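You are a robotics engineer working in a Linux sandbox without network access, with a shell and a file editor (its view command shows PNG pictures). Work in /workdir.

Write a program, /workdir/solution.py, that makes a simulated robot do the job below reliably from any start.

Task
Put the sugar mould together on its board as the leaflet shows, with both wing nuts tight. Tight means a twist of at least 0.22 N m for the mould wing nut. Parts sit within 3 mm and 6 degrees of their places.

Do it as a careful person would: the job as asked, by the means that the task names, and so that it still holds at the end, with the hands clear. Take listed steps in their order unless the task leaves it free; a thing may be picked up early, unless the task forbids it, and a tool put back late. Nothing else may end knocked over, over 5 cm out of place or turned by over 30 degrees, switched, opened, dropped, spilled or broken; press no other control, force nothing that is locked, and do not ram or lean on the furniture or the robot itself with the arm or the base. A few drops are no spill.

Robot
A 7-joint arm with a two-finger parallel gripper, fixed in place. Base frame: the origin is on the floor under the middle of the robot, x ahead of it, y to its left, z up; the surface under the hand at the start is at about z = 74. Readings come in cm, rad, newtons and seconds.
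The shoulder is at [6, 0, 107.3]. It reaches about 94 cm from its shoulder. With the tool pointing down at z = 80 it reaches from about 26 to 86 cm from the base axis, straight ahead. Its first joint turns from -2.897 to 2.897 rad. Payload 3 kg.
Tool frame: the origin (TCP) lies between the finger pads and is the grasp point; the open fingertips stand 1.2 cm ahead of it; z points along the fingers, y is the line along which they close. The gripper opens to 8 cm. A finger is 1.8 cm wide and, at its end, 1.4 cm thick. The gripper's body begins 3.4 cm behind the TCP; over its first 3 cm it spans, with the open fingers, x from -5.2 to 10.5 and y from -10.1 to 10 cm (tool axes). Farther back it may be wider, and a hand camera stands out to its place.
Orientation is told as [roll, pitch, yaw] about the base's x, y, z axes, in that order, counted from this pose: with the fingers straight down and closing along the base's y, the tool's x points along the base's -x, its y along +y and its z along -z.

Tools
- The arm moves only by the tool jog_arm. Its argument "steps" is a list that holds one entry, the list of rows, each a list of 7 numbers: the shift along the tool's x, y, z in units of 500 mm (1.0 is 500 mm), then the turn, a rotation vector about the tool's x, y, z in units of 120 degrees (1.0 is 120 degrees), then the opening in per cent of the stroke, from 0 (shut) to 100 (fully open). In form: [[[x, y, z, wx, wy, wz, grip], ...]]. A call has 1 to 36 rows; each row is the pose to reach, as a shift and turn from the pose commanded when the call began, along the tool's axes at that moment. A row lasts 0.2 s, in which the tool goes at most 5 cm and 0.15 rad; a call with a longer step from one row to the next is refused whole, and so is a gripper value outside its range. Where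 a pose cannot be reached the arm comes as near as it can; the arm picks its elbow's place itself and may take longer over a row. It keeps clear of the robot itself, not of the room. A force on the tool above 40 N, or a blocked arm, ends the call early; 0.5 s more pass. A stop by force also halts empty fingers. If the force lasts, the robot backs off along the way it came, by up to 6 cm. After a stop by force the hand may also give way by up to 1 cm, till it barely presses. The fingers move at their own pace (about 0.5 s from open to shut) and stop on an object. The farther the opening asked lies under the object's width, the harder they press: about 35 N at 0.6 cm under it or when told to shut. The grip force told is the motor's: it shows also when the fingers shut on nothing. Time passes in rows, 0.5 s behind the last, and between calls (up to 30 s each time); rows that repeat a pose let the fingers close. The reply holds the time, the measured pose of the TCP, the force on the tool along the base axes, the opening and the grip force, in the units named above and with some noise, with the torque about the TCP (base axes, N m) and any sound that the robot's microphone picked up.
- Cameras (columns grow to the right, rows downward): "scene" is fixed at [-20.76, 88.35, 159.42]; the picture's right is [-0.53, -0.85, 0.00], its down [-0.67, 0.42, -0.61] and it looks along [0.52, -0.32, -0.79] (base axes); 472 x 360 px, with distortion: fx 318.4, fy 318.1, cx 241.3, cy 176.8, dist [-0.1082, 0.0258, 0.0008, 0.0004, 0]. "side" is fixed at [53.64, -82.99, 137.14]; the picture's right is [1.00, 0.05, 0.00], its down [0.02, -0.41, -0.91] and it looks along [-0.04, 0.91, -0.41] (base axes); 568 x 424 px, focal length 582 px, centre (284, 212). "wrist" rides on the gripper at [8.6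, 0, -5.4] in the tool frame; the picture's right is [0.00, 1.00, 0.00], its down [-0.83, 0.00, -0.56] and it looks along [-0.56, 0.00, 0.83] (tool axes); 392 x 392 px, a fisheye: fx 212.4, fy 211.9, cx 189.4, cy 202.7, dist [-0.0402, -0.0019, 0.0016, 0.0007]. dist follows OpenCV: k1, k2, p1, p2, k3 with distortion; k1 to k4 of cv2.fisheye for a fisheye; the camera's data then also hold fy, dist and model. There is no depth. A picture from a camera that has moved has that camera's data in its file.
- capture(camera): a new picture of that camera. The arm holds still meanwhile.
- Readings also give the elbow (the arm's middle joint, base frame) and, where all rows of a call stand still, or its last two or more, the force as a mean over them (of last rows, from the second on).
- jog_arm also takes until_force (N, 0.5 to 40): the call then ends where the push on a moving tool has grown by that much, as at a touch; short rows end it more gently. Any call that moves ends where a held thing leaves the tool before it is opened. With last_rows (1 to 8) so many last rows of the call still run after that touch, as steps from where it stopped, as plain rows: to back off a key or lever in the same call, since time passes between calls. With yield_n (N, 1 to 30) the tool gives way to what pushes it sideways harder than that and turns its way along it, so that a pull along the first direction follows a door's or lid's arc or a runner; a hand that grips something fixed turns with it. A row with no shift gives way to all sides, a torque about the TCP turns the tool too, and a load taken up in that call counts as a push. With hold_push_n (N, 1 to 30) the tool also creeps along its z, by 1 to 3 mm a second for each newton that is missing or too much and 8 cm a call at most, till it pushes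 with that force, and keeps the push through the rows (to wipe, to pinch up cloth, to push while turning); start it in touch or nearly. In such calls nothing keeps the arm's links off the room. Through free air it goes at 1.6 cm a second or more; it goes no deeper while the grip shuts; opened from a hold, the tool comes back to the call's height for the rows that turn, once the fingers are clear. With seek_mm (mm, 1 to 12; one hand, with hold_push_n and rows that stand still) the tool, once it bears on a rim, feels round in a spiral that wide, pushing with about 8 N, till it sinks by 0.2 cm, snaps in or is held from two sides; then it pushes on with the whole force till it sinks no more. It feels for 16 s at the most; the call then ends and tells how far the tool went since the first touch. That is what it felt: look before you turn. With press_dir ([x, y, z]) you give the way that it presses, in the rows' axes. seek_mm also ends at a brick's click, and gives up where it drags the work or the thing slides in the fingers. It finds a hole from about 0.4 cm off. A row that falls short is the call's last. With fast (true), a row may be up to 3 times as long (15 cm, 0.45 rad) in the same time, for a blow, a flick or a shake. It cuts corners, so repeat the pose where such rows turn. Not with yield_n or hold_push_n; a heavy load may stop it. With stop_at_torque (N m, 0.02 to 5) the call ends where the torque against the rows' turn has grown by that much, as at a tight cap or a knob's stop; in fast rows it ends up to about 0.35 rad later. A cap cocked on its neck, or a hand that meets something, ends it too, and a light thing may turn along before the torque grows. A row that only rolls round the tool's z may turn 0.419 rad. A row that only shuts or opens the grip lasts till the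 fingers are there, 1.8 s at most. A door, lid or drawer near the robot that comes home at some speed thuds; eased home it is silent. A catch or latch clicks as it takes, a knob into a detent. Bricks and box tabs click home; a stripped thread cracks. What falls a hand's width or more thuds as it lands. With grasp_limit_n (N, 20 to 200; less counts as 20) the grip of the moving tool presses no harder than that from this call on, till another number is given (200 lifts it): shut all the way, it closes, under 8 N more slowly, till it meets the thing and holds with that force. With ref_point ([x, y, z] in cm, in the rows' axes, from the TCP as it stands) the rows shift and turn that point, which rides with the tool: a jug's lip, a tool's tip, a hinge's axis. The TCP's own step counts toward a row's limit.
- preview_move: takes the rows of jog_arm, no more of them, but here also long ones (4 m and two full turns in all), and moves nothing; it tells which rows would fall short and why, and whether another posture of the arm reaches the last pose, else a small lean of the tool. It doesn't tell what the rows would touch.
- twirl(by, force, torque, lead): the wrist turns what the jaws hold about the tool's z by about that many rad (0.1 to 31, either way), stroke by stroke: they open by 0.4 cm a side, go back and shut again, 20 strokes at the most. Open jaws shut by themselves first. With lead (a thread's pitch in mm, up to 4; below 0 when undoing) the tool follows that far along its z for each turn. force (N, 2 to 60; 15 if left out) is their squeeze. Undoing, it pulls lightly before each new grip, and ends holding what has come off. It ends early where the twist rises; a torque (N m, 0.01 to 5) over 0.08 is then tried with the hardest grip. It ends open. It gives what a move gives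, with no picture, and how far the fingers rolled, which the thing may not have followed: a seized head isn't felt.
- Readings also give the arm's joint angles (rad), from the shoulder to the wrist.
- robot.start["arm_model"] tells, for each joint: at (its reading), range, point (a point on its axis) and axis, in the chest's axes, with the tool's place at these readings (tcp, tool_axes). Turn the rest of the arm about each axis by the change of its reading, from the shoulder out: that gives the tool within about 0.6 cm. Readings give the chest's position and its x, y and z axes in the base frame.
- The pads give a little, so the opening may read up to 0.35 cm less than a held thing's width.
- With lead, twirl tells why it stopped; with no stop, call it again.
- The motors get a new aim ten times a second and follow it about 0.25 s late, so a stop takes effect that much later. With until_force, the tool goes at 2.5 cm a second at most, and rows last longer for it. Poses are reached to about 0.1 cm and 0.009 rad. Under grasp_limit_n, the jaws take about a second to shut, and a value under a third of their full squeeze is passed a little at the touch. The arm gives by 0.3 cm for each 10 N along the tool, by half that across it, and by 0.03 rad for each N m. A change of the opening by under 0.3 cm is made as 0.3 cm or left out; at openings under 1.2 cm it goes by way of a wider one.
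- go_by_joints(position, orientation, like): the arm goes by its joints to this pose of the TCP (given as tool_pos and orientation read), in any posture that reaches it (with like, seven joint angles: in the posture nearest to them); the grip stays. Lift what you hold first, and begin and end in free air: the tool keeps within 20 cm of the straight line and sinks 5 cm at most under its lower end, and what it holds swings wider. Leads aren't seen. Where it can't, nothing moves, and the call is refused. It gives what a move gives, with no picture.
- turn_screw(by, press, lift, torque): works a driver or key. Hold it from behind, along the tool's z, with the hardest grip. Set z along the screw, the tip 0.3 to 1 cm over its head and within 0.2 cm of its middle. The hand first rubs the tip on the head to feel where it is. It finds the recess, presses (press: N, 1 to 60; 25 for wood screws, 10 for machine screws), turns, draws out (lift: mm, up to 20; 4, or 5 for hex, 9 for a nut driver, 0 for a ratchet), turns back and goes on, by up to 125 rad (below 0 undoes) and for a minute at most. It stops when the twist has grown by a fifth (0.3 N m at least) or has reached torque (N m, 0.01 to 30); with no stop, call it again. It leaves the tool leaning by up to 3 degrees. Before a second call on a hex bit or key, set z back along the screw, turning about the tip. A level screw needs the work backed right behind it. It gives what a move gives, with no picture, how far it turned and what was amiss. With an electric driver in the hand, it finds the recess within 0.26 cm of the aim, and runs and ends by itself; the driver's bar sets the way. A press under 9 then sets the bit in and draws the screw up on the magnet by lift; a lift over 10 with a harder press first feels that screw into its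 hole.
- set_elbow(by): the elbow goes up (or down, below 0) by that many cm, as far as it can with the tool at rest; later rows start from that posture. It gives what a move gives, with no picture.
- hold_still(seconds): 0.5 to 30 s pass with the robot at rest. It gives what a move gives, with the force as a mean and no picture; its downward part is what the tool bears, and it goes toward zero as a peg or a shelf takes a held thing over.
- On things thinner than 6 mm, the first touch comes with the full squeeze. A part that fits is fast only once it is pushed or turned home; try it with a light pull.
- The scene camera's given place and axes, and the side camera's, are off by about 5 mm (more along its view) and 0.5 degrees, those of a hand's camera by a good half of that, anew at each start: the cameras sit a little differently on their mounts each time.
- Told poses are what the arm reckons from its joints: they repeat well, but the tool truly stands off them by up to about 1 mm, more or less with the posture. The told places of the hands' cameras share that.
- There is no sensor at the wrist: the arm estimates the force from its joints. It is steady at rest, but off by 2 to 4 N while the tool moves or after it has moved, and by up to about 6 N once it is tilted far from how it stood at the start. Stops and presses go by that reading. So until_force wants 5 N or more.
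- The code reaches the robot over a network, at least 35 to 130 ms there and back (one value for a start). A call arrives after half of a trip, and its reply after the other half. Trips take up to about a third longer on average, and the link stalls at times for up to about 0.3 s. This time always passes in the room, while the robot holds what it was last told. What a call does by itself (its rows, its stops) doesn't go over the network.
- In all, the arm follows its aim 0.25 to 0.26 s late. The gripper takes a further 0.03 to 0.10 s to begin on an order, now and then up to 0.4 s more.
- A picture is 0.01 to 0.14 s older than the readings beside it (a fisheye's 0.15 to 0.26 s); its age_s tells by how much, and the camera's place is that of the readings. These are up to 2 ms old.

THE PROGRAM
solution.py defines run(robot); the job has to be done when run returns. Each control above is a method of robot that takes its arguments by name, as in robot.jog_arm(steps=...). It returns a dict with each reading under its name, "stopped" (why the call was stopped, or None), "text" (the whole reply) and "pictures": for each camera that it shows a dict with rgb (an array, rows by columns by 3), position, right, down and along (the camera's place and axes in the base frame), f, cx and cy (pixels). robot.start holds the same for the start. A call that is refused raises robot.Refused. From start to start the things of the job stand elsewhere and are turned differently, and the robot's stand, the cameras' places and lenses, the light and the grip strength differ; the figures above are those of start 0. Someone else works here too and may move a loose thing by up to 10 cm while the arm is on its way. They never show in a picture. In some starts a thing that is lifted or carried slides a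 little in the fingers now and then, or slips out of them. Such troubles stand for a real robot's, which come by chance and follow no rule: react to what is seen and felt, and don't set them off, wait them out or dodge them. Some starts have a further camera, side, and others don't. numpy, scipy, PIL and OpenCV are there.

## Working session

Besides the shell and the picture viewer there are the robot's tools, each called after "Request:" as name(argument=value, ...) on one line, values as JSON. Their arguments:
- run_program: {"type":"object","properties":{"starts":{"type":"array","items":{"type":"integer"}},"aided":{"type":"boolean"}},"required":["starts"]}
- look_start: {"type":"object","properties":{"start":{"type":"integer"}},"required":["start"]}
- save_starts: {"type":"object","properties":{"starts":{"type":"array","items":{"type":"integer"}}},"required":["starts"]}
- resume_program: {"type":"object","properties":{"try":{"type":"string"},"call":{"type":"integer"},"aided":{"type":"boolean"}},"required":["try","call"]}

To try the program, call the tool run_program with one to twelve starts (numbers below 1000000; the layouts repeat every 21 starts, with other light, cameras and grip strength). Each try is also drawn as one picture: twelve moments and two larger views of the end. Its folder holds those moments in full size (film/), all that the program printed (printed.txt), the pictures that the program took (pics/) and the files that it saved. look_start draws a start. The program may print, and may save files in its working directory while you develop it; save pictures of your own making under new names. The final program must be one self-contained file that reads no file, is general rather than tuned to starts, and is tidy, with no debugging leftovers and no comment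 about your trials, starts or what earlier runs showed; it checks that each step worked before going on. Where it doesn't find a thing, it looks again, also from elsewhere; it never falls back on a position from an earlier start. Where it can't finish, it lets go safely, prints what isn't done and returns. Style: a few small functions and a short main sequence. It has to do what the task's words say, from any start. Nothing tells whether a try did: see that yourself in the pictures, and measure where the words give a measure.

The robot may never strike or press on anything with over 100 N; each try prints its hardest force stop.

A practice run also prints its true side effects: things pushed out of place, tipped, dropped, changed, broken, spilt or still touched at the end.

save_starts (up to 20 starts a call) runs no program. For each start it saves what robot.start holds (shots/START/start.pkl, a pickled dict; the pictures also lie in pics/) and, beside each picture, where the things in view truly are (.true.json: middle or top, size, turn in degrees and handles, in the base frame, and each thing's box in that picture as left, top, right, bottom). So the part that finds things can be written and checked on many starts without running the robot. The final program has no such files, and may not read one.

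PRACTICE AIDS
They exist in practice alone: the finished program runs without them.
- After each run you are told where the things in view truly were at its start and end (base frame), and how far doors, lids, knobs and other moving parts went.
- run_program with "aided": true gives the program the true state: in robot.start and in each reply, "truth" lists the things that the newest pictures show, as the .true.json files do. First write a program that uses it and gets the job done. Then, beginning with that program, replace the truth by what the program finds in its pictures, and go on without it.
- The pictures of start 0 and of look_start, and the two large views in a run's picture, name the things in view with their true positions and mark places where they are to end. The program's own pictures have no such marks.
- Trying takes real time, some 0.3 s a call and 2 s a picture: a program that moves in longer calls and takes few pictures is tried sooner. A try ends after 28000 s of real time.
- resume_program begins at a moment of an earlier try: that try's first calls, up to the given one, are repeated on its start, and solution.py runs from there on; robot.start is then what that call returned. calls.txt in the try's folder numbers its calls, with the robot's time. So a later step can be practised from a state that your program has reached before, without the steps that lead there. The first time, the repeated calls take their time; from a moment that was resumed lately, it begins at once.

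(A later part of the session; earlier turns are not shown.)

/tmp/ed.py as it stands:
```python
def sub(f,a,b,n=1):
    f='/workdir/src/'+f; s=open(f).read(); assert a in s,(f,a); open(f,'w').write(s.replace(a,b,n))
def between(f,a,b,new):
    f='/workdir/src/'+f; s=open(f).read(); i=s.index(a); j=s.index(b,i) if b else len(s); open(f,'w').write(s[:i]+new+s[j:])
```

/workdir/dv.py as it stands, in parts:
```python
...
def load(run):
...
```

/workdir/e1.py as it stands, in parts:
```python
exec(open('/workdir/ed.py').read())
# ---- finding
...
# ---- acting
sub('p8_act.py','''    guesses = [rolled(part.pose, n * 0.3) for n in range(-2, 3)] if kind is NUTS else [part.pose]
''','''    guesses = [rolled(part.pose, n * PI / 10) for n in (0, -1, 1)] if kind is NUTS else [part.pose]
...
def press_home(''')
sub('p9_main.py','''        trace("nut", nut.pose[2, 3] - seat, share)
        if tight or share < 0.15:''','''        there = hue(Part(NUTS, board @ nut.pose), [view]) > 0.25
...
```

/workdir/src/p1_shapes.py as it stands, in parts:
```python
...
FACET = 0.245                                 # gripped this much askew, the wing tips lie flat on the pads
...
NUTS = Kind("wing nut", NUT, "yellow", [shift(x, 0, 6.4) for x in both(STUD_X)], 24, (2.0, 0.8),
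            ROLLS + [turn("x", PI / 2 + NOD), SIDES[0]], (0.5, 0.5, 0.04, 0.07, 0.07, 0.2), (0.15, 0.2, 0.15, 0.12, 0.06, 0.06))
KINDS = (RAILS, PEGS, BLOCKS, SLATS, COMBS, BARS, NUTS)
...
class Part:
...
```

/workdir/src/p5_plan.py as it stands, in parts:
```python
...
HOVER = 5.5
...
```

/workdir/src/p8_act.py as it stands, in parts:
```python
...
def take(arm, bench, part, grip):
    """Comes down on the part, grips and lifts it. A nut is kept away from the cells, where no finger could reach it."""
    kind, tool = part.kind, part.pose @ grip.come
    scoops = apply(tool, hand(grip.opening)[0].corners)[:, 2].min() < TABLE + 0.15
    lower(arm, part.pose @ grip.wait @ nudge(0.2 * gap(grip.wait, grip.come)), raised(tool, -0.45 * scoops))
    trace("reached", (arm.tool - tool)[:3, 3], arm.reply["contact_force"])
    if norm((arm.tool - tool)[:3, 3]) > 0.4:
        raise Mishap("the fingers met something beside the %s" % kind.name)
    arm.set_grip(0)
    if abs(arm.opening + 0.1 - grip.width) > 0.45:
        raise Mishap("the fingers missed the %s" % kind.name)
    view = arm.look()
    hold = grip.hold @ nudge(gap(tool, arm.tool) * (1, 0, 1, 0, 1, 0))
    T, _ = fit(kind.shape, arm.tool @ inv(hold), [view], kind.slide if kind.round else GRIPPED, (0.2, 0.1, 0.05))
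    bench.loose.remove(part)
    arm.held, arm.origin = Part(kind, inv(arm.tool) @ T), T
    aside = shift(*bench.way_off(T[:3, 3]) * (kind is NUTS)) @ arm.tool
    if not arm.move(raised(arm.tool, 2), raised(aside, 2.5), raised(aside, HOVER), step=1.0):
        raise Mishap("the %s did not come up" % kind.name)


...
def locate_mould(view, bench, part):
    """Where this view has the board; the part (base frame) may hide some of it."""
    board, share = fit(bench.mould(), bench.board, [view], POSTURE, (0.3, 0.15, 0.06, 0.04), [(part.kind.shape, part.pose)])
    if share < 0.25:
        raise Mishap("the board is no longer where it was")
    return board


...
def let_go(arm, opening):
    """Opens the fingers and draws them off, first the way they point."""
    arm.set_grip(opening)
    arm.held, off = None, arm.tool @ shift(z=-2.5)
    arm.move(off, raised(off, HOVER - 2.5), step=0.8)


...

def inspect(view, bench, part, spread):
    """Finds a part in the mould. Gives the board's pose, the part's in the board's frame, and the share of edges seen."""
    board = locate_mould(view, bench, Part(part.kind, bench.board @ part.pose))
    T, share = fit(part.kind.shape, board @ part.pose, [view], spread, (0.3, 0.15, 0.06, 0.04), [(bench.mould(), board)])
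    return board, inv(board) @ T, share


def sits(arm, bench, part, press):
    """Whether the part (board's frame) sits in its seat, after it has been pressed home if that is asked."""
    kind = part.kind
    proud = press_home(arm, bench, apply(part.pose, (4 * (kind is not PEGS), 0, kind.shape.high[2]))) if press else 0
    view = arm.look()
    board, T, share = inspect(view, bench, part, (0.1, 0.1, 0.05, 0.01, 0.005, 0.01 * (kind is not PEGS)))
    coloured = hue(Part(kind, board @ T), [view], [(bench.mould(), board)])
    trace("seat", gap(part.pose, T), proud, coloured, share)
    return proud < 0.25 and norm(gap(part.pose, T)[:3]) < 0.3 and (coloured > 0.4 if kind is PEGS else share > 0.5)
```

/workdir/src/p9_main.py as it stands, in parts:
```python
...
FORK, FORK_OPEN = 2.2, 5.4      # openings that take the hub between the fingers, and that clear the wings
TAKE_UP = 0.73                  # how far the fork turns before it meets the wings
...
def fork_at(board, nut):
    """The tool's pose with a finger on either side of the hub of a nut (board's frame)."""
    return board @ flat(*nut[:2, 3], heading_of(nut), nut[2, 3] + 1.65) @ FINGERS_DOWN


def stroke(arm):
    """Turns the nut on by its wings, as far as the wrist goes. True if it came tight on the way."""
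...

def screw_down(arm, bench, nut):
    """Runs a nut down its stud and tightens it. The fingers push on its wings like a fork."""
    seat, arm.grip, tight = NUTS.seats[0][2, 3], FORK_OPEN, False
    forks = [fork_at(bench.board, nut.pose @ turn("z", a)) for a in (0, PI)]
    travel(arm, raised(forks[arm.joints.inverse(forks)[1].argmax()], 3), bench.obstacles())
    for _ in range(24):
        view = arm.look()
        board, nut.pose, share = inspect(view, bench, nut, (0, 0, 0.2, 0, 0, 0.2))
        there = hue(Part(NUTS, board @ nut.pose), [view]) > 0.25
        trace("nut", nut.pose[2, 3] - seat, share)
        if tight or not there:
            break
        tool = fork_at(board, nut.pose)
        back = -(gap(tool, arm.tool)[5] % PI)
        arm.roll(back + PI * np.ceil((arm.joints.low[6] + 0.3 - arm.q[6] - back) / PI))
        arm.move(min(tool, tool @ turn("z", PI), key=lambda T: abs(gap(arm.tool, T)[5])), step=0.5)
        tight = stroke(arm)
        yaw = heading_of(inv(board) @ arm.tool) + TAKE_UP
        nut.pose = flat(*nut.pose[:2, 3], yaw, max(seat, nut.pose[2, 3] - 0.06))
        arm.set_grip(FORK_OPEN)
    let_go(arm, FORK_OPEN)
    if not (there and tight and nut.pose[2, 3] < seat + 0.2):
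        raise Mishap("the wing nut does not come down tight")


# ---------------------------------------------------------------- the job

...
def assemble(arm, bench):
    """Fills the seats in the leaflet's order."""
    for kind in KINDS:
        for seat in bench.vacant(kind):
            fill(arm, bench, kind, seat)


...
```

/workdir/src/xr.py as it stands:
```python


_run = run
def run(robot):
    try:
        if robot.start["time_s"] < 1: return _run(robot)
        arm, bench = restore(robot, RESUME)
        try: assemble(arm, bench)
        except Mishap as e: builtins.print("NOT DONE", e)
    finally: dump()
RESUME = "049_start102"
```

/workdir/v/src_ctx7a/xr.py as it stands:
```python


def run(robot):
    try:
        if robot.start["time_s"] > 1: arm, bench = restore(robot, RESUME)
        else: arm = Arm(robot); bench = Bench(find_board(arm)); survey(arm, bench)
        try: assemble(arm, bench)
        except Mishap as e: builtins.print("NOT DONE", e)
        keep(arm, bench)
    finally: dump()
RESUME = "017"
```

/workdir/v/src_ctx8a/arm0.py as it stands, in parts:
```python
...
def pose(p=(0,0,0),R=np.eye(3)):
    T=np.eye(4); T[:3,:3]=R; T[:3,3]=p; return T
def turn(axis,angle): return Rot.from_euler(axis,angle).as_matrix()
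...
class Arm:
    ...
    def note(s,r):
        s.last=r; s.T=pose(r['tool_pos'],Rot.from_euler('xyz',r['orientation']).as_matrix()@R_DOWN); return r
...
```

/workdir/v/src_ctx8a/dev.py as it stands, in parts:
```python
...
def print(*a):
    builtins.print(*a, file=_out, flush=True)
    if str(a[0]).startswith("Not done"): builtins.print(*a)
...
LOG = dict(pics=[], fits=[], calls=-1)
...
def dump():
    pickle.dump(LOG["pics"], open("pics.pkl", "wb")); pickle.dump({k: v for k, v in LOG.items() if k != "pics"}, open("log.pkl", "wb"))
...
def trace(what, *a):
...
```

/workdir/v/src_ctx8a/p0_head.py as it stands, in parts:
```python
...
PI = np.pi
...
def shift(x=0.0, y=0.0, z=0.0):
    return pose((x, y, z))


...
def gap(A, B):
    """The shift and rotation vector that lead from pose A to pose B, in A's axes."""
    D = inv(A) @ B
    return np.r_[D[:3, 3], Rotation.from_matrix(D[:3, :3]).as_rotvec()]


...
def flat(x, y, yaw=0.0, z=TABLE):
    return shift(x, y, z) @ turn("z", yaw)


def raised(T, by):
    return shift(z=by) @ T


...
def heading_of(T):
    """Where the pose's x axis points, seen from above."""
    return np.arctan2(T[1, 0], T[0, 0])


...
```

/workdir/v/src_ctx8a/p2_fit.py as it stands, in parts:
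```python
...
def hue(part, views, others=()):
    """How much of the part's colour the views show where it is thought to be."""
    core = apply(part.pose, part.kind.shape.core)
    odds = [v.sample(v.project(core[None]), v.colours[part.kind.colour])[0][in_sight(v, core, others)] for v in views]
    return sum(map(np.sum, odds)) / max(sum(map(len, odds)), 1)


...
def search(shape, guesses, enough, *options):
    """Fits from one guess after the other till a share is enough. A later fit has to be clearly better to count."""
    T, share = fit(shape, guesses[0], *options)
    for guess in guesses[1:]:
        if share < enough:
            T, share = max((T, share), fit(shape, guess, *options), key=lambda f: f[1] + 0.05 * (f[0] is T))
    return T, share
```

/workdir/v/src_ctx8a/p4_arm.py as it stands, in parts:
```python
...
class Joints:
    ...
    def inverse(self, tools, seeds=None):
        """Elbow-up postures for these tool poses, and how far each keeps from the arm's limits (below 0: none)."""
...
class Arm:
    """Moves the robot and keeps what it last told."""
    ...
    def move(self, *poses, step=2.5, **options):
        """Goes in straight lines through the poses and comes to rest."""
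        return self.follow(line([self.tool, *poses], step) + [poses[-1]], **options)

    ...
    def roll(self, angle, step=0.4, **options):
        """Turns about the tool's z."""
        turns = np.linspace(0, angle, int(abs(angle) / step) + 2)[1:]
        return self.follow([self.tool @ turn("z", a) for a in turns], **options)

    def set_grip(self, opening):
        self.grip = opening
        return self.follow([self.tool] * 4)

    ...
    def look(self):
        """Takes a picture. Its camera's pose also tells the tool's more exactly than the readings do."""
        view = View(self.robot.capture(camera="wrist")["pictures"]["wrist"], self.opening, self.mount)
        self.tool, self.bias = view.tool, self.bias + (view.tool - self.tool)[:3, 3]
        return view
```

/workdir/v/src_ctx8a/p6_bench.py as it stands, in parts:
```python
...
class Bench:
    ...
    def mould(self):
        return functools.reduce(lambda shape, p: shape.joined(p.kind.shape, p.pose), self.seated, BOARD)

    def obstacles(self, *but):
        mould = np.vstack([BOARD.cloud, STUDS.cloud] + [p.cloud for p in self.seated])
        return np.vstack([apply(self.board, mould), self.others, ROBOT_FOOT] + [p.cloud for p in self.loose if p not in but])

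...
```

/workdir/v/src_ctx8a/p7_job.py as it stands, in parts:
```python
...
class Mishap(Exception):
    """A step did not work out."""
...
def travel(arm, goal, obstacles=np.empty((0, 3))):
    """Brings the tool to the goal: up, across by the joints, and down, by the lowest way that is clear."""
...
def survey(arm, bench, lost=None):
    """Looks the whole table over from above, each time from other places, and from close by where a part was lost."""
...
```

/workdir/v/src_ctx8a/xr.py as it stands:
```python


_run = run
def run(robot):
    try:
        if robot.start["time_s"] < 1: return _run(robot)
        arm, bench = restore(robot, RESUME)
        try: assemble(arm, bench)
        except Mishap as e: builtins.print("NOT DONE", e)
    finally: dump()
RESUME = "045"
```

```bash
cd /workdir && cp -r src v/src_ctx9a && python - <<'E'
exec(open('/workdir/ed.py').read())
between('p9_main.py','def screw_down','# ---------------------------------------------------------------- the job','''def wind_back(arm, tool):
    """Rolls the wrist back as far as it goes, to stand at this pose or half a turn from it."""
    back = -(gap(tool, arm.tool)[5] % PI)
    arm.roll(back + PI * np.ceil((arm.joints.low[6] + 0.3 - arm.q[6] - back) / PI))
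    arm.move(min(tool, tool @ turn("z", PI), key=lambda T: abs(gap(arm.tool, T)[5])), step=0.5)


def start_thread(arm, board, nut):
    """Lifts a nut that has slid down its stud without taking the thread, and sets it on the stud's tip anew."""
    wind_back(arm, fork_at(board, nut.pose @ turn("z", PI / 2 + FACET)))
    arm.set_grip(0)
    start = raised(arm.tool, NUTS.stops[-1])
    arm.move(raised(start, 0.3), step=0.1, until_force=9)
    arm.move(raised(start, -0.15), step=0.05, until_force=7)
    trace("restart", (arm.tool - start)[:3, 3], arm.opening)
    arm.set_grip(FORK_OPEN)


def screw_down(arm, bench, nut):
    """Runs a nut down its stud and tightens it. The fingers push on its wings like a fork."""
    seat, arm.grip, tight, idle = NUTS.seats[0][2, 3], FORK_OPEN, False, 0
    forks = [fork_at(bench.board, nut.pose @ turn("z", a)) for a in (0, PI)]
    travel(arm, raised(forks[arm.joints.inverse(forks)[1].argmax()], 3), bench.obstacles())
    for _ in range(45):
        view, height = arm.look(), nut.pose[2, 3] - seat
        guesses = [raised(nut.pose, h - height) for h in (height, 0, NUTS.stops[-1])]
        board, nut.pose, share = inspect(view, bench, NUTS, guesses, (0, 0, 0.2, 0, 0, 0.2))
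        there, down = hue(Part(NUTS, board @ nut.pose), [view]) > 0.25, nut.pose[2, 3] < seat + 0.2
        trace("nut", nut.pose[2, 3] - seat, share)
        if tight or not there:
            break
        idle += down
        if idle > 7:
            start_thread(arm, board, nut)
            nut.pose, idle = raised(nut.pose, NUTS.stops[-1]), 0
            continue
        wind_back(arm, fork_at(board, nut.pose))
        tight = stroke(arm)
        yaw = heading_of(inv(board) @ arm.tool) + TAKE_UP
        nut.pose = flat(*nut.pose[:2, 3], yaw, max(seat, nut.pose[2, 3] - 0.06))
        arm.set_grip(FORK_OPEN)
    let_go(arm, FORK_OPEN)
    if not (there and tight and down):
        raise Mishap("the wing nut does not come down tight")


''')
between('p8_act.py','def inspect','def sits','''def inspect(view, bench, kind, guesses, spread):
    """Finds a part in the mould. Gives the board's pose, the part's in the board's frame, and the share of edges seen."""
    board = locate_mould(view, bench, Part(kind, bench.board @ guesses[0]))
    T, share = search(kind.shape, board @ guesses, 0.5, [view], spread, (0.3, 0.15, 0.06, 0.04), [(bench.mould(), board)])
    return board, inv(board) @ T, share


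''')
sub('p8_act.py','inspect(view, bench, part, (0.1','inspect(view, bench, kind, [part.pose], (0.1')
sub('p8_act.py','''    if not arm.move(raised(arm.tool, 2), raised(aside, 2.5), raised(aside, HOVER), step=1.0):
''','''    arm.move(raised(arm.tool, 2), raised(aside, 2.5), raised(aside, HOVER), step=1.0)
    if arm.reply["stopped"]:
''')
E
cat > src/xn.py <<'E'


def run(robot):
    import glob
    try:
        states = [S for S in pickle.load(open("/workdir/runs/052_start114/log.pkl", "rb"))["states"] if S["t"] < robot.start["time_s"]]
        S = states[-1]; arm = Arm(robot)
        arm.mount, arm.bias, arm.grip = S["mount"], S["bias"], 5.4; arm.note(robot.start); LOG['calls'] = 0
        bench = Bench(); bench.board = S["board"]; bench.others, bench.spots = S["others"], S["spots"]
        bench.loose, bench.seated = ([Part(KINDS[k], T) for k, T in S[n]] for n in ("loose", "seated"))
        survey(arm, bench, Part(NUTS, shift(*arm.tool[:3, 3])))
        try: assemble(arm, bench); builtins.print("DONE")
        except Mishap as e: builtins.print("NOT DONE", e)
    finally: dump()
E
sh mk.sh src/dev.py src/xn.py; sed -n '808,822p;960,970p' runs/052_start114/calls.txt | cut -c1-150
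```

```text
808 1384.7 s jog_arm
809 1385.7 s jog_arm
810 1386.7 s jog_arm
811 1386.7 s capture
812 1390.0 s jog_arm
813 1395.8 s jog_arm
814 1395.9 s capture
815 1397.8 s jog_arm
816 1400.2 s jog_arm
817 1401.6 s jog_arm
818 1403.9 s go_by_joints
819 1405.3 s jog_arm
820 1405.3 s capture
821 1406.6 s jog_arm
822 1408.8 s jog_arm
960 1716.9 s jog_arm
961 1718.5 s jog_arm
962 1724.7 s jog_arm
963 1726.3 s jog_arm
964 1727.7 s jog_arm
965 1730.0 s jog_arm
966 1730.1 s capture
967 1731.7 s jog_arm
968 1734.1 s jog_arm
969 1735.4 s jog_arm
970 1738.0 s go_by_joints
```

Request:
resume_program(try="052_start114", call=816)

```text
start 114: the program ran to its end; ended at 1728 s after 171 calls; force stops 0; side effects: none; picture: runs/053_start114/film.png
truly, at the start (base frame, cm): side rail middle [16.0, 54.7, 75.6], turned 41.0 degrees; end block middle [56.4, 27.3, 75.4], turned -58.0 degrees; long comb middle [4.0, 63.4, 75.8], turned 44.0 degrees; red clamp bar middle [15.7, 32.9, 75.0], turned 40.0 degrees; side rail middle [12.2, 58.7, 75.6], turned 43.0 degrees; end block middle [71.0, 28.6, 75.4], turned 135.0 degrees; long comb middle [5.2, 75.7, 75.4], turned 30.0 degrees; red clamp bar middle [32.6, 19.0, 75.0], turned 45.0 degrees; cross slat middle [47.9, -4.5, 75.4], turned -131.0 degrees; cross slat middle [81.8, 8.9, 75.4], turned -144.0 degrees; cross slat middle [51.9, 8.1, 75.8], turned -46.0 degrees; cross slat middle [54.7, 5.2, 75.8], turned -46.0 degrees; cross slat middle [58.1, -7.6, 75.4], turned -129.0 degrees; yellow locking peg middle [71.9, 1.3, 74.7], turned 22.0 degrees; yellow locking peg middle [70.4, 40.7, 74.7], turned -52.0 degrees; yellow locking peg middle [65.3, -2.6, 74.7], turned -108.0 degrees
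truly, at the end (base frame, cm): side rail middle [29.5, 32.2, 77.6], turned -45.0 degrees; end block middle [44.6, 28.2, 77.8], turned 135.0 degrees; long comb middle [36.9, 39.3, 77.8], turned -45.0 degrees; red clamp bar middle [25.6, 47.3, 79.4], turned -45.0 degrees; side rail middle [40.7, 43.3, 77.6], turned 135.0 degrees; end block middle [25.6, 47.2, 77.8], turned -45.0 degrees; long comb middle [33.4, 36.0, 77.8], turned -45.0 degrees; red clamp bar middle [44.5, 28.3, 79.4], turned 134.0 degrees; cross slat middle [35.1, 37.7, 77.8], turned -45.0 degrees; cross slat middle [32.1, 40.6, 77.8], turned 135.0 degrees; cross slat middle [41.1, 31.8, 77.8], turned -45.0 degrees; cross slat middle [38.1, 34.7, 77.8], turned -45.0 degrees; cross slat middle [29.2, 43.6, 77.8], turned -45.0 degrees; yellow locking peg middle [36.2, 47.7, 77.9], turned -120.0 degrees; yellow locking peg middle [34.0, 27.7, 77.9], turned -60.0 degrees; yellow locking peg middle [45.2, 38.9, 77.9], turned 106.0 degrees
DONE
```

```bash
cd /workdir; grep -v "locate_mould" runs/053_start114/log.txt | cut -c1-170 | head -90
```

```text
    stock wing nut [13.4   0.03  7.5 ] up [-0.01  0.    1.  ]
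    #13 inspect NUT 0.40 [0.   0.   0.09] [ 0  0 -1]
    #13 inspect NUT 0.41 [0.   0.   0.08] [0 0 2]
    #13 inspect NUT 0.36 [ 0.    0.   -0.08] [  0   0 -37]
    nut 0.08 0.40
    #14 inspect NUT 0.54 [ 0.    0.   -0.03] [  0   0 -42]
    nut -0.01 0.54
    #15 inspect NUT 0.67 [-0.    0.   -0.03] [0 0 8]
    nut -0.03 0.67
    #16 inspect NUT 0.82 [ 0.   -0.   -0.01] [  0   0 -19]
    nut -0.01 0.82
    #17 inspect NUT 0.67 [ 0.    0.   -0.01] [  0   0 -28]
    nut -0.01 0.67
    #18 inspect NUT 0.76 [ 0.    0.   -0.01] [  0   0 -53]
    nut -0.01 0.76
    #19 inspect NUT 0.37 [-0.    0.   -0.02] [0 0 1]
    #19 inspect NUT 0.37 [-0.    0.   -0.02] [0 0 1]
    #19 inspect NUT 0.28 [ 0.    0.   -0.07] [  0   0 -11]
    nut -0.02 0.37
    #20 inspect NUT 0.74 [ 0.   -0.   -0.02] [  0   0 -40]
    nut -0.02 0.74
    !! t=1587.4 stopped in row 3: the force on the tool changed by as much as was aske [] [1.1, 0.3, -0.7] 3.99
    !! t=1589.7 stopped in row 9: the force on the tool changed by as much as was aske [] [0.6, 0.6, -1.2] 3.99
    restart [-0.05  0.03 -0.65] 3.99
    #21 inspect NUT 0.52 [ 0.    0.   -0.24] [  0   0 -75]
    nut 0.54 0.52
    #22 inspect NUT 0.46 [-0.    0.   -0.08] [ 0  0 11]
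    #22 inspect NUT 0.42 [-0.   -0.    0.11] [ 0  0 30]
    #22 inspect NUT 0.30 [ 0.   -0.   -0.17] [ 0  0 62]
    nut 0.39 0.46
    #23 inspect NUT 0.44 [ 0.    0.   -0.03] [  0   0 -29]
    #23 inspect NUT 0.41 [0.   0.   0.23] [ 0  0 -9]
    #23 inspect NUT 0.25 [-0.    0.   -0.09] [ 0  0 11]
    nut 0.30 0.44
    #24 inspect NUT 0.51 [0.   0.   0.02] [ 0  0 35]
    nut 0.27 0.51
    #25 inspect NUT 0.46 [ 0.  0. -0.] [0 0 3]
    #25 inspect NUT 0.43 [0.   0.   0.18] [ 0  0 15]
    #25 inspect NUT 0.24 [ 0.    0.   -0.03] [0 0 8]
    nut 0.20 0.46
    #26 inspect NUT 0.43 [ 0.    0.   -0.02] [ 0  0 28]
    #26 inspect NUT 0.43 [ 0.   -0.    0.12] [ 0  0 28]
    #26 inspect NUT 0.25 [ 0.   -0.   -0.07] [ 0  0 30]
    nut 0.13 0.43
    #27 inspect NUT 0.47 [0.   0.   0.01] [ 0  0 34]
    #27 inspect NUT 0.50 [0.   0.   0.07] [ 0  0 42]
    #27 inspect NUT 0.30 [ 0.    0.   -0.03] [ 0  0 43]
    nut 0.08 0.47
    #28 inspect NUT 0.45 [ 0.   -0.   -0.01] [  0   0 -16]
    #28 inspect NUT 0.44 [ 0.   -0.    0.01] [  0   0 -13]
    #28 inspect NUT 0.22 [ 0.   -0.   -0.04] [  0   0 -43]
    nut 0.02 0.45
    #29 inspect NUT 0.40 [ 0.   -0.   -0.06] [  0   0 -73]
    #29 inspect NUT 0.40 [ 0.   -0.   -0.06] [  0   0 -73]
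    #29 inspect NUT 0.24 [ 0.   -0.    0.06] [  0   0 -33]
    nut -0.06 0.40
    !! t=1707.2 stopped in row 10: the torque grew by the amount asked; the commanded  [] [-1.2, -0.4, 0.0] 2.25
    tight 0.20 [-0.03, -0.1, -0.05] 2.25 -1.06
    tight 0.10 [-0.11, 0.12, 0.05] 2.23 -1.00
    tight 0.10 [-0.19, -0.02, -0.01] 2.23 -0.93
    #30 inspect NUT 0.63 [0.   0.   0.03] [ 0  0 14]
    nut 0.03 0.63
    !! t=1720.2 stopped in row 8: the torque grew by the amount asked; the commanded p [] [1.9, -0.9, 1.0] 2.1
    tight 15.00 [-0.02, -0.1, 0.69] 2.21 -0.78
    #31 inspect NUT 0.62 [ 0.   -0.    0.04] [ 0  0 43]
    nut 0.04 0.62
```

```bash
cd /workdir && sh mk.sh src/dev.py src/xr.py && python -c "import ast;ast.parse(open('solution.py').read())"
```

```text
(no output)
```

Request:
run_program(starts=[115,116,117,118,119,120,121,122,123,124])

```text
start 115: the program ran to its end; ended at 4075 s after 2432 calls; force stops 17, the hardest at 40 N; side effects: none; picture: runs/054_start115/film.png
truly, at the start (base frame, cm): side rail middle [65.2, 31.7, 75.6], turned -1.0 degrees; end block middle [81.9, -14.4, 75.4], turned -100.0 degrees; long comb middle [64.0, 47.2, 75.8], turned -1.0 degrees; red clamp bar middle [50.9, 17.9, 75.0], turned 1.0 degrees; side rail middle [61.6, 36.1, 75.6], turned 1.0 degrees; end block middle [82.4, -41.9, 75.4], turned -142.0 degrees; long comb middle [61.5, 54.7, 75.4], turned 175.0 degrees; red clamp bar middle [50.0, -4.5, 75.0], turned 0.0 degrees; cross slat middle [56.2, -19.5, 75.8], turned -90.0 degrees; cross slat middle [56.2, -23.5, 75.8], turned -90.0 degrees; cross slat middle [63.2, -46.0, 75.4], turned 63.0 degrees; cross slat middle [56.2, -31.5, 75.8], turned -90.0 degrees; cross slat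 middle [91.6, -22.8, 75.4], turned -96.0 degrees; yellow locking peg middle [45.6, -17.7, 74.7], turned -133.0 degrees; yellow locking peg middle [54.5, -12.5, 74.7], turned 27.0 degrees; yellow locking peg middle [45.7, -32.9, 74.7], turned 175.0 degrees
truly, at the end (base frame, cm): side rail middle [58.6, 7.0, 77.6], turned -90.0 degrees; end block middle [66.5, 20.4, 77.8], turned -90.0 degrees; long comb middle [64.0, 47.2, 75.8], turned -1.0 degrees; red clamp bar middle [50.9, 17.9, 75.0], turned 1.0 degrees; side rail middle [74.4, 7.0, 77.6], turned 90.0 degrees; end block middle [66.5, -6.4, 77.8], turned 90.0 degrees; long comb middle [61.5, 54.7, 75.4], turned 175.0 degrees; red clamp bar middle [58.4, 33.0, 75.0], turned -102.0 degrees; cross slat middle [66.4, 7.0, 77.8], turned -90.0 degrees; cross slat middle [66.4, 11.2, 77.8], turned -90.0 degrees; cross slat middle [66.4, 15.4, 77.8], turned 90.0 degrees; cross slat middle [60.5, -1.5, 83.7], turned -90.0 degrees; cross slat middle [66.5, 2.8, 77.8], turned 90.0 degrees; yellow locking peg middle [74.4, 13.3, 77.9], turned -132.0 degrees; yellow locking peg middle [74.4, 0.7, 77.9], turned 61.0 degrees; yellow locking peg middle [58.6, 0.7, 77.9], turned -60.0 degrees
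Not done, because the arm was stopped on its way. Still to be fitted: 1 x cross slat, 2 x long comb, 2 x clamp bar, 2 x wing nut.

start 116: the program ran to its end; ended at 1411 s after 802 calls; force stops 0; side effects: none; picture: runs/054_start116/film.png
truly, at the start (base frame, cm): side rail middle [10.3, 56.3, 75.6], turned -131.0 degrees; end block middle [53.8, 46.8, 75.4], turned -53.0 degrees; long comb middle [-3.9, 67.4, 75.8], turned 63.0 degrees; red clamp bar middle [11.3, 35.6, 75.0], turned 49.0 degrees; side rail middle [6.9, 60.8, 75.6], turned 42.0 degrees; end block middle [55.0, 28.4, 75.4], turned -26.0 degrees; long comb middle [-0.3, 65.5, 75.8], turned 63.0 degrees; red clamp bar middle [29.5, 21.6, 75.0], turned 49.0 degrees; cross slat middle [33.5, 9.1, 75.4], turned 48.0 degrees; cross slat middle [58.0, 3.2, 75.4], turned 137.0 degrees; cross slat middle [48.6, 9.7, 75.8], turned -45.0 degrees; cross slat middle [64.5, 38.6, 75.4], turned 85.0 degrees; cross slat middle [61.2, -5.0, 75.4], turned 116.0 degrees; yellow locking peg middle [79.5, 30.2, 74.7], turned -88.0 degrees; yellow locking peg middle [74.7, 7.7, 74.7], turned -48.0 degrees; yellow locking peg middle [80.4, 14.4, 74.7], turned 86.0 degrees
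truly, at the end (base frame, cm): side rail middle [26.0, 35.8, 77.6], turned -45.0 degrees; end block middle [41.0, 32.0, 77.8], turned 135.0 degrees; long comb middle [33.2, 43.2, 77.8], turned 135.0 degrees; red clamp bar middle [22.0, 51.0, 79.4], turned -45.0 degrees; side rail middle [37.1, 47.0, 77.6], turned 135.0 degrees; end block middle [22.1, 50.9, 77.8], turned -45.0 degrees; long comb middle [29.8, 39.7, 77.8], turned 135.0 degrees; red clamp bar middle [41.0, 32.0, 79.4], turned 135.0 degrees; cross slat middle [34.6, 38.5, 77.8], turned 135.0 degrees; cross slat middle [37.5, 35.5, 77.8], turned -45.0 degrees; cross slat middle [31.5, 41.5, 77.8], turned 135.0 degrees; cross slat middle [28.6, 44.4, 77.8], turned -45.0 degrees; cross slat middle [25.6, 47.4, 77.8], turned -45.0 degrees; yellow locking peg middle [32.6, 51.5, 77.9], turned -119.0 degrees; yellow locking peg middle [41.6, 42.6, 77.9], turned 28.0 degrees; yellow locking peg middle [21.6, 40.3, 77.9], turned 121.0 degrees

start 117: the program ran to its end; ended at 1870 s after 1146 calls; force stops 0; side effects: none; picture: runs/054_start117/film.png
truly, at the start (base frame, cm): side rail middle [22.1, 63.6, 75.6], turned 43.0 degrees; end block middle [42.7, 61.4, 75.4], turned 63.0 degrees; long comb middle [-3.7, 73.7, 75.4], turned -136.0 degrees; red clamp bar middle [17.2, 42.4, 75.0], turned 45.0 degrees; side rail middle [13.7, 63.3, 75.6], turned 43.0 degrees; end block middle [75.8, 11.5, 75.4], turned -64.0 degrees; long comb middle [13.3, 74.5, 75.8], turned 35.0 degrees; red clamp bar middle [31.3, 26.0, 75.0], turned 49.0 degrees; cross slat middle [46.5, 18.9, 75.8], turned -45.0 degrees; cross slat middle [57.0, 34.1, 75.4], turned -57.0 degrees; cross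 slat middle [52.1, 13.2, 75.8], turned -45.0 degrees; cross slat middle [54.9, 10.4, 75.8], turned -45.0 degrees; cross slat middle [64.2, -3.6, 75.4], turned -70.0 degrees; yellow locking peg middle [44.2, 10.1, 74.7], turned -35.0 degrees; yellow locking peg middle [46.0, 25.9, 74.7], turned 62.0 degrees; yellow locking peg middle [79.8, 42.6, 74.7], turned 81.0 degrees
truly, at the end (base frame, cm): side rail middle [29.4, 39.2, 77.6], turned -45.0 degrees; end block middle [44.5, 35.2, 77.8], turned 135.0 degrees; long comb middle [33.3, 43.1, 77.8], turned 135.0 degrees; red clamp bar middle [25.7, 54.2, 79.4], turned -45.0 degrees; side rail middle [40.7, 50.4, 77.6], turned 135.0 degrees; end block middle [25.6, 54.3, 77.8], turned -45.0 degrees; long comb middle [36.9, 46.4, 77.8], turned -45.0 degrees; red clamp bar middle [44.5, 35.2, 79.4], turned 135.0 degrees; cross slat middle [38.1, 41.7, 77.8], turned -45.0 degrees; cross slat middle [41.0, 38.8, 77.8], turned -45.0 degrees; cross slat middle [32.1, 47.7, 77.8], turned -45.0 degrees; cross slat middle [35.1, 44.7, 77.8], turned -45.0 degrees; cross slat middle [29.2, 50.7, 77.8], turned -45.0 degrees; yellow locking peg middle [36.2, 54.8, 77.9], turned -120.0 degrees; yellow locking peg middle [25.0, 43.7, 77.9], turned -67.0 degrees; yellow locking peg middle [45.1, 45.9, 77.9], turned -106.0 degrees

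start 118: the program ran to its end; ended at 1660 s after 977 calls; force stops 0; side effects: none; picture: runs/054_start118/film.png
truly, at the start (base frame, cm): side rail middle [23.7, 64.6, 75.6], turned -142.0 degrees; end block middle [78.3, 33.8, 75.4], turned 125.0 degrees; long comb middle [4.0, 70.4, 75.8], turned 45.0 degrees; red clamp bar middle [24.2, 32.9, 75.0], turned 59.0 degrees; side rail middle [13.9, 64.8, 75.6], turned 42.0 degrees; end block middle [77.8, 15.2, 75.4], turned 0.0 degrees; long comb middle [-4.8, 74.2, 75.4], turned 24.0 degrees; red clamp bar middle [42.8, 22.4, 75.0], turned -45.0 degrees; cross slat middle [46.5, 18.9, 75.8], turned -45.0 degrees; cross slat middle [49.3, 16.1, 75.8], turned -45.0 degrees; cross slat middle [52.1, 13.2, 75.8], turned -45.0 degrees; cross slat middle [54.9, 10.4, 75.8], turned -45.0 degrees; cross slat middle [67.4, -1.4, 75.4], turned 55.0 degrees; yellow locking peg middle [43.7, 7.0, 74.7], turned 47.0 degrees; yellow locking peg middle [49.2, 57.5, 74.7], turned 176.0 degrees; yellow locking peg middle [60.7, 35.6, 74.7], turned 13.0 degrees
truly, at the end (base frame, cm): side rail middle [29.4, 39.3, 77.6], turned -45.0 degrees; end block middle [44.4, 35.3, 77.8], turned 135.0 degrees; long comb middle [33.2, 43.1, 77.8], turned -45.0 degrees; red clamp bar middle [44.4, 35.3, 79.4], turned -45.0 degrees; side rail middle [40.7, 50.4, 77.6], turned 135.0 degrees; end block middle [25.5, 54.3, 77.8], turned -45.0 degrees; long comb middle [36.7, 46.4, 77.8], turned -45.0 degrees; red clamp bar middle [25.6, 54.4, 79.4], turned 135.0 degrees; cross slat middle [40.9, 38.8, 77.8], turned -45.0 degrees; cross slat middle [35.0, 44.8, 77.8], turned -45.0 degrees; cross slat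 middle [32.0, 47.8, 77.8], turned -45.0 degrees; cross slat middle [38.0, 41.8, 77.8], turned -45.0 degrees; cross slat middle [29.1, 50.7, 77.8], turned 135.0 degrees; yellow locking peg middle [33.9, 34.8, 77.9], turned 180.0 degrees; yellow locking peg middle [25.0, 43.7, 77.9], turned -76.0 degrees; yellow locking peg middle [36.2, 54.9, 77.9], turned -105.0 degrees

start 119: the program ran to its end; ended at 1584 s after 949 calls; force stops 0; side effects: none; picture: runs/054_start119/film.png
truly, at the start (base frame, cm): side rail middle [10.3, 63.7, 75.6], turned 42.0 degrees; end block middle [55.3, 42.0, 75.4], turned -41.0 degrees; long comb middle [2.5, 79.9, 75.8], turned 38.0 degrees; red clamp bar middle [12.3, 44.0, 75.0], turned 32.0 degrees; side rail middle [7.0, 68.7, 75.6], turned 46.0 degrees; end block middle [64.8, 3.5, 75.4], turned -75.0 degrees; long comb middle [4.9, 76.7, 75.8], turned 38.0 degrees; red clamp bar middle [29.3, 29.3, 75.0], turned 38.0 degrees; cross slat middle [43.2, 23.9, 75.8], turned -42.0 degrees; cross slat middle [46.1, 21.2, 75.8], turned -42.0 degrees; cross slat middle [32.0, 18.7, 75.4], turned -131.0 degrees; cross slat middle [52.1, 15.9, 75.8], turned -42.0 degrees; cross slat middle [59.5, 10.2, 75.4], turned -44.0 degrees; yellow locking peg middle [69.3, 38.4, 74.7], turned 166.0 degrees; yellow locking peg middle [74.1, 24.6, 74.7], turned 53.0 degrees; yellow locking peg middle [79.5, 25.8, 74.7], turned -137.0 degrees
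truly, at the end (base frame, cm): side rail middle [37.1, 53.9, 77.6], turned 135.0 degrees; end block middle [40.9, 38.8, 77.8], turned 135.0 degrees; long comb middle [33.0, 50.1, 77.8], turned -45.0 degrees; red clamp bar middle [40.9, 39.0, 79.4], turned -45.0 degrees; side rail middle [25.9, 42.8, 77.6], turned -45.0 degrees; end block middle [21.9, 57.8, 77.8], turned -45.0 degrees; long comb middle [29.8, 46.6, 77.8], turned -45.0 degrees; red clamp bar middle [22.0, 57.9, 79.4], turned -45.0 degrees; cross slat middle [34.3, 45.4, 77.8], turned -45.0 degrees; cross slat middle [28.4, 51.3, 77.8], turned -45.0 degrees; cross slat middle [37.3, 42.4, 77.8], turned -45.0 degrees; cross slat middle [31.4, 48.3, 77.8], turned -45.0 degrees; cross slat middle [25.4, 54.3, 77.8], turned -45.0 degrees; yellow locking peg middle [30.3, 38.4, 77.9], turned -90.0 degrees; yellow locking peg middle [41.5, 49.5, 77.9], turned 86.0 degrees; yellow locking peg middle [32.6, 58.4, 77.9], turned -92.0 degrees

start 120: the program ran to its end; ended at 1370 s after 857 calls; force stops 0; side effects: none; picture: runs/054_start120/film.png
truly, at the start (base frame, cm): side rail middle [14.9, 60.3, 75.6], turned 46.0 degrees; end block middle [57.4, 37.7, 75.4], turned -47.0 degrees; long comb middle [4.6, 71.8, 75.8], turned 45.0 degrees; red clamp bar middle [15.6, 40.7, 75.0], turned 39.0 degrees; side rail middle [12.9, 66.2, 75.6], turned 49.0 degrees; end block middle [60.2, 29.5, 75.4], turned -55.0 degrees; long comb middle [0.1, 79.2, 75.4], turned -151.0 degrees; red clamp bar middle [33.7, 25.1, 75.0], turned 50.0 degrees; cross slat middle [46.5, 18.9, 75.8], turned -45.0 degrees; cross slat middle [49.3, 16.1, 75.8], turned -45.0 degrees; cross slat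 middle [42.6, 8.9, 75.4], turned -133.0 degrees; cross slat middle [65.9, 8.7, 75.4], turned -136.0 degrees; cross slat middle [79.5, 11.1, 75.4], turned 40.0 degrees; yellow locking peg middle [70.0, 43.6, 74.7], turned -110.0 degrees; yellow locking peg middle [75.0, 24.6, 74.7], turned 31.0 degrees; yellow locking peg middle [78.9, 31.6, 74.7], turned 61.0 degrees
truly, at the end (base frame, cm): side rail middle [29.2, 39.1, 77.6], turned -46.0 degrees; end block middle [44.2, 35.0, 77.8], turned 134.0 degrees; long comb middle [33.2, 42.9, 77.8], turned 134.0 degrees; red clamp bar middle [25.5, 54.3, 79.4], turned -46.0 degrees; side rail middle [40.6, 50.2, 77.6], turned 134.0 degrees; end block middle [25.5, 54.2, 77.8], turned -46.0 degrees; long comb middle [36.6, 46.3, 77.8], turned 134.0 degrees; red clamp bar middle [44.2, 35.0, 79.4], turned 135.0 degrees; cross slat middle [37.8, 41.6, 77.8], turned -46.0 degrees; cross slat middle [32.0, 47.6, 77.8], turned -46.0 degrees; cross slat middle [34.9, 44.6, 77.8], turned -46.0 degrees; cross slat middle [40.7, 38.6, 77.8], turned 134.0 degrees; cross slat middle [29.0, 50.7, 77.8], turned -46.0 degrees; yellow locking peg middle [24.9, 43.7, 77.9], turned 120.0 degrees; yellow locking peg middle [45.0, 45.7, 77.9], turned 104.0 degrees; yellow locking peg middle [33.6, 34.7, 77.9], turned 174.0 degrees

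start 121: the program ran to its end; ended at 1555 s after 913 calls; force stops 0; side effects: none; picture: runs/054_start121/film.png
truly, at the start (base frame, cm): side rail middle [40.0, 65.1, 75.6], turned -46.0 degrees; end block middle [61.0, 46.4, 75.4], turned 55.0 degrees; long comb middle [-5.3, 77.4, 75.4], turned 11.0 degrees; red clamp bar middle [14.6, 45.6, 75.0], turned 46.0 degrees; side rail middle [12.7, 64.5, 75.6], turned 46.0 degrees; end block middle [63.4, 1.5, 75.4], turned 132.0 degrees; long comb middle [10.7, 70.6, 75.8], turned 50.0 degrees; red clamp bar middle [31.7, 25.7, 75.0], turned 58.0 degrees; cross slat middle [46.5, 18.9, 75.8], turned -45.0 degrees; cross slat middle [50.0, 28.9, 75.4], turned 120.0 degrees; cross slat middle [52.1, 13.2, 75.8], turned -45.0 degrees; cross slat middle [54.9, 10.4, 75.8], turned -45.0 degrees; cross slat middle [57.8, 7.6, 75.8], turned -45.0 degrees; yellow locking peg middle [61.3, 28.8, 74.7], turned -73.0 degrees; yellow locking peg middle [56.4, 24.3, 74.7], turned -139.0 degrees; yellow locking peg middle [75.4, 29.5, 74.7], turned 26.0 degrees
truly, at the end (base frame, cm): side rail middle [29.4, 39.2, 77.6], turned -45.0 degrees; end block middle [44.5, 35.2, 77.8], turned 135.0 degrees; long comb middle [33.3, 43.1, 77.8], turned -45.0 degrees; red clamp bar middle [25.6, 54.2, 79.4], turned -45.0 degrees; side rail middle [40.6, 50.4, 77.6], turned 135.0 degrees; end block middle [25.5, 54.2, 77.8], turned -46.0 degrees; long comb middle [36.7, 46.3, 77.8], turned -45.0 degrees; red clamp bar middle [44.5, 35.2, 79.4], turned 135.0 degrees; cross slat middle [38.0, 41.7, 77.8], turned -45.0 degrees; cross slat middle [41.0, 38.8, 77.8], turned -45.0 degrees; cross slat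 middle [29.1, 50.6, 77.8], turned -45.0 degrees; cross slat middle [32.0, 47.7, 77.8], turned -45.0 degrees; cross slat middle [35.0, 44.7, 77.8], turned -45.0 degrees; yellow locking peg middle [25.0, 43.7, 77.9], turned -105.0 degrees; yellow locking peg middle [33.8, 34.8, 77.9], turned 15.0 degrees; yellow locking peg middle [45.1, 45.9, 77.9], turned 74.0 degrees

start 122: the program ran to its end; ended at 1991 s after 1131 calls; force stops 1, the hardest at 40 N; side effects: none; picture: runs/054_start122/film.png
truly, at the start (base frame, cm): side rail middle [54.0, 37.1, 75.6], turned 0.0 degrees; end block middle [58.1, -9.7, 75.4], turned -90.0 degrees; long comb middle [60.0, 63.9, 75.4], turned 160.0 degrees; red clamp bar middle [33.9, 19.9, 75.0], turned 0.0 degrees; side rail middle [52.3, 41.3, 75.6], turned 0.0 degrees; end block middle [69.0, 1.6, 75.4], turned -24.0 degrees; long comb middle [46.3, 47.7, 75.8], turned -6.0 degrees; red clamp bar middle [36.9, -1.6, 75.0], turned 176.0 degrees; cross slat middle [41.2, -14.5, 75.8], turned -90.0 degrees; cross slat middle [67.1, -38.2, 75.4], turned -37.0 degrees; cross slat middle [30.2, 6.1, 75.4], turned -2.0 degrees; cross slat middle [41.2, -26.5, 75.8], turned -90.0 degrees; cross slat middle [45.9, -36.8, 75.4], turned -99.0 degrees; yellow locking peg middle [70.1, -19.9, 74.7], turned 161.0 degrees; yellow locking peg middle [58.7, -35.6, 74.7], turned 126.0 degrees; yellow locking peg middle [43.3, -44.8, 74.7], turned -123.0 degrees
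truly, at the end (base frame, cm): side rail middle [43.3, 11.8, 77.6], turned -92.0 degrees; end block middle [50.8, -1.8, 77.8], turned 88.0 degrees; long comb middle [53.6, 11.4, 77.8], turned -92.0 degrees; red clamp bar middle [50.8, -1.7, 79.4], turned -92.0 degrees; side rail middle [59.1, 11.4, 77.6], turned 88.0 degrees; end block middle [51.6, 25.0, 77.8], turned -92.0 degrees; long comb middle [48.8, 11.7, 77.8], turned -92.0 degrees; red clamp bar middle [51.7, 24.9, 79.4], turned -92.0 degrees; cross slat middle [51.1, 7.4, 77.8], turned 88.0 degrees; cross slat middle [51.3, 15.7, 77.8], turned 88.0 degrees; cross slat middle [51.0, 3.2, 77.8], turned -92.0 degrees; cross slat middle [51.2, 11.6, 77.8], turned 88.0 degrees; cross slat middle [51.4, 19.9, 77.8], turned 88.0 degrees; yellow locking peg middle [59.3, 17.7, 77.9], turned -107.0 degrees; yellow locking peg middle [43.2, 5.6, 77.9], turned -133.0 degrees; yellow locking peg middle [58.9, 5.1, 77.9], turned -70.0 degrees

start 123: the program ran to its end; ended at 2150 s after 1237 calls; force stops 0; side effects: none; picture: runs/054_start123/film.png
truly, at the start (base frame, cm): side rail middle [20.2, 63.0, 75.6], turned 35.0 degrees; end block middle [58.5, 36.8, 75.4], turned -45.0 degrees; long comb middle [0.5, 82.0, 75.4], turned 50.0 degrees; red clamp bar middle [14.7, 40.6, 75.0], turned 43.0 degrees; side rail middle [14.1, 68.6, 75.6], turned 46.0 degrees; end block middle [59.3, 30.9, 75.4], turned -40.0 degrees; long comb middle [7.1, 68.4, 75.8], turned 45.0 degrees; red clamp bar middle [31.5, 26.0, 75.0], turned 50.0 degrees; cross slat middle [46.5, 18.9, 75.8], turned -45.0 degrees; cross slat middle [67.9, 5.5, 75.4], turned -32.0 degrees; cross slat middle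 [52.1, 13.2, 75.8], turned -45.0 degrees; cross slat middle [81.2, 47.6, 75.4], turned -155.0 degrees; cross slat middle [60.0, -3.8, 75.4], turned 65.0 degrees; yellow locking peg middle [72.8, 40.2, 74.7], turned 101.0 degrees; yellow locking peg middle [64.6, 28.6, 74.7], turned 128.0 degrees; yellow locking peg middle [58.5, 22.7, 74.7], turned 121.0 degrees
truly, at the end (base frame, cm): side rail middle [29.5, 39.1, 77.6], turned -45.0 degrees; end block middle [44.7, 35.4, 77.8], turned 136.0 degrees; long comb middle [36.8, 46.5, 77.8], turned -44.0 degrees; red clamp bar middle [25.6, 54.1, 79.4], turned -45.0 degrees; side rail middle [40.5, 50.4, 77.6], turned 136.0 degrees; end block middle [25.5, 54.2, 77.8], turned -44.0 degrees; long comb middle [33.5, 43.1, 77.8], turned 136.0 degrees; red clamp bar middle [44.5, 35.4, 79.4], turned 135.0 degrees; cross slat middle [38.1, 41.8, 77.8], turned -44.0 degrees; cross slat middle [29.1, 50.7, 77.8], turned -44.0 degrees; cross slat middle [35.1, 44.8, 77.8], turned -44.0 degrees; cross slat middle [41.1, 38.9, 77.8], turned 136.0 degrees; cross slat middle [32.1, 47.7, 77.8], turned 136.0 degrees; yellow locking peg middle [25.0, 43.6, 77.9], turned 88.0 degrees; yellow locking peg middle [45.0, 46.0, 77.9], turned -74.0 degrees; yellow locking peg middle [34.0, 34.6, 77.9], turned -3.0 degrees
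Not done, because no way was found to take the wing nut. Still to be fitted: 2 x wing nut.

start 124: the program ran to its end; ended at 1743 s after 960 calls; force stops 0; side effects: none; picture: runs/054_start124/film.png
truly, at the start (base frame, cm): side rail middle [13.8, 52.9, 75.6], turned 40.0 degrees; end block middle [59.9, 32.7, 75.4], turned -36.0 degrees; long comb middle [10.8, 56.9, 75.4], turned -132.0 degrees; red clamp bar middle [16.5, 33.2, 75.0], turned 40.0 degrees; side rail middle [3.8, 77.7, 75.6], turned -140.0 degrees; end block middle [61.0, 23.1, 75.4], turned -45.0 degrees; long comb middle [13.5, 70.4, 75.8], turned 53.0 degrees; red clamp bar middle [29.4, 15.6, 75.0], turned 49.0 degrees; cross slat middle [45.5, 16.8, 75.4], turned 107.0 degrees; cross slat middle [47.9, 8.8, 75.8], turned -39.0 degrees; cross slat middle [69.8, -5.8, 75.4], turned 44.0 degrees; cross slat middle [54.1, 3.8, 75.8], turned -39.0 degrees; cross slat middle [57.2, 1.3, 75.8], turned -39.0 degrees; yellow locking peg middle [59.6, -9.1, 74.7], turned -144.0 degrees; yellow locking peg middle [73.4, 33.6, 74.7], turned -81.0 degrees; yellow locking peg middle [83.9, 24.2, 74.7], turned 37.0 degrees
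truly, at the end (base frame, cm): side rail middle [40.6, 43.5, 77.6], turned 135.0 degrees; end block middle [44.6, 28.4, 77.8], turned 135.0 degrees; long comb middle [33.4, 36.1, 77.8], turned -45.0 degrees; red clamp bar middle [25.5, 47.3, 79.4], turned -45.0 degrees; side rail middle [29.5, 32.2, 77.6], turned -45.0 degrees; end block middle [25.5, 47.3, 77.8], turned -45.0 degrees; long comb middle [36.7, 39.6, 77.8], turned -45.0 degrees; red clamp bar middle [44.5, 28.5, 79.4], turned 135.0 degrees; cross slat middle [41.0, 32.0, 77.8], turned 135.0 degrees; cross slat middle [38.1, 34.9, 77.8], turned 135.0 degrees; cross slat middle [29.1, 43.8, 77.8], turned -45.0 degrees; cross slat middle [35.1, 37.9, 77.8], turned 135.0 degrees; cross slat middle [32.1, 40.8, 77.8], turned 135.0 degrees; yellow locking peg middle [45.0, 39.0, 77.9], turned 93.0 degrees; yellow locking peg middle [36.1, 47.9, 77.9], turned -99.0 degrees; yellow locking peg middle [25.1, 36.7, 77.9], turned -98.0 degrees
```

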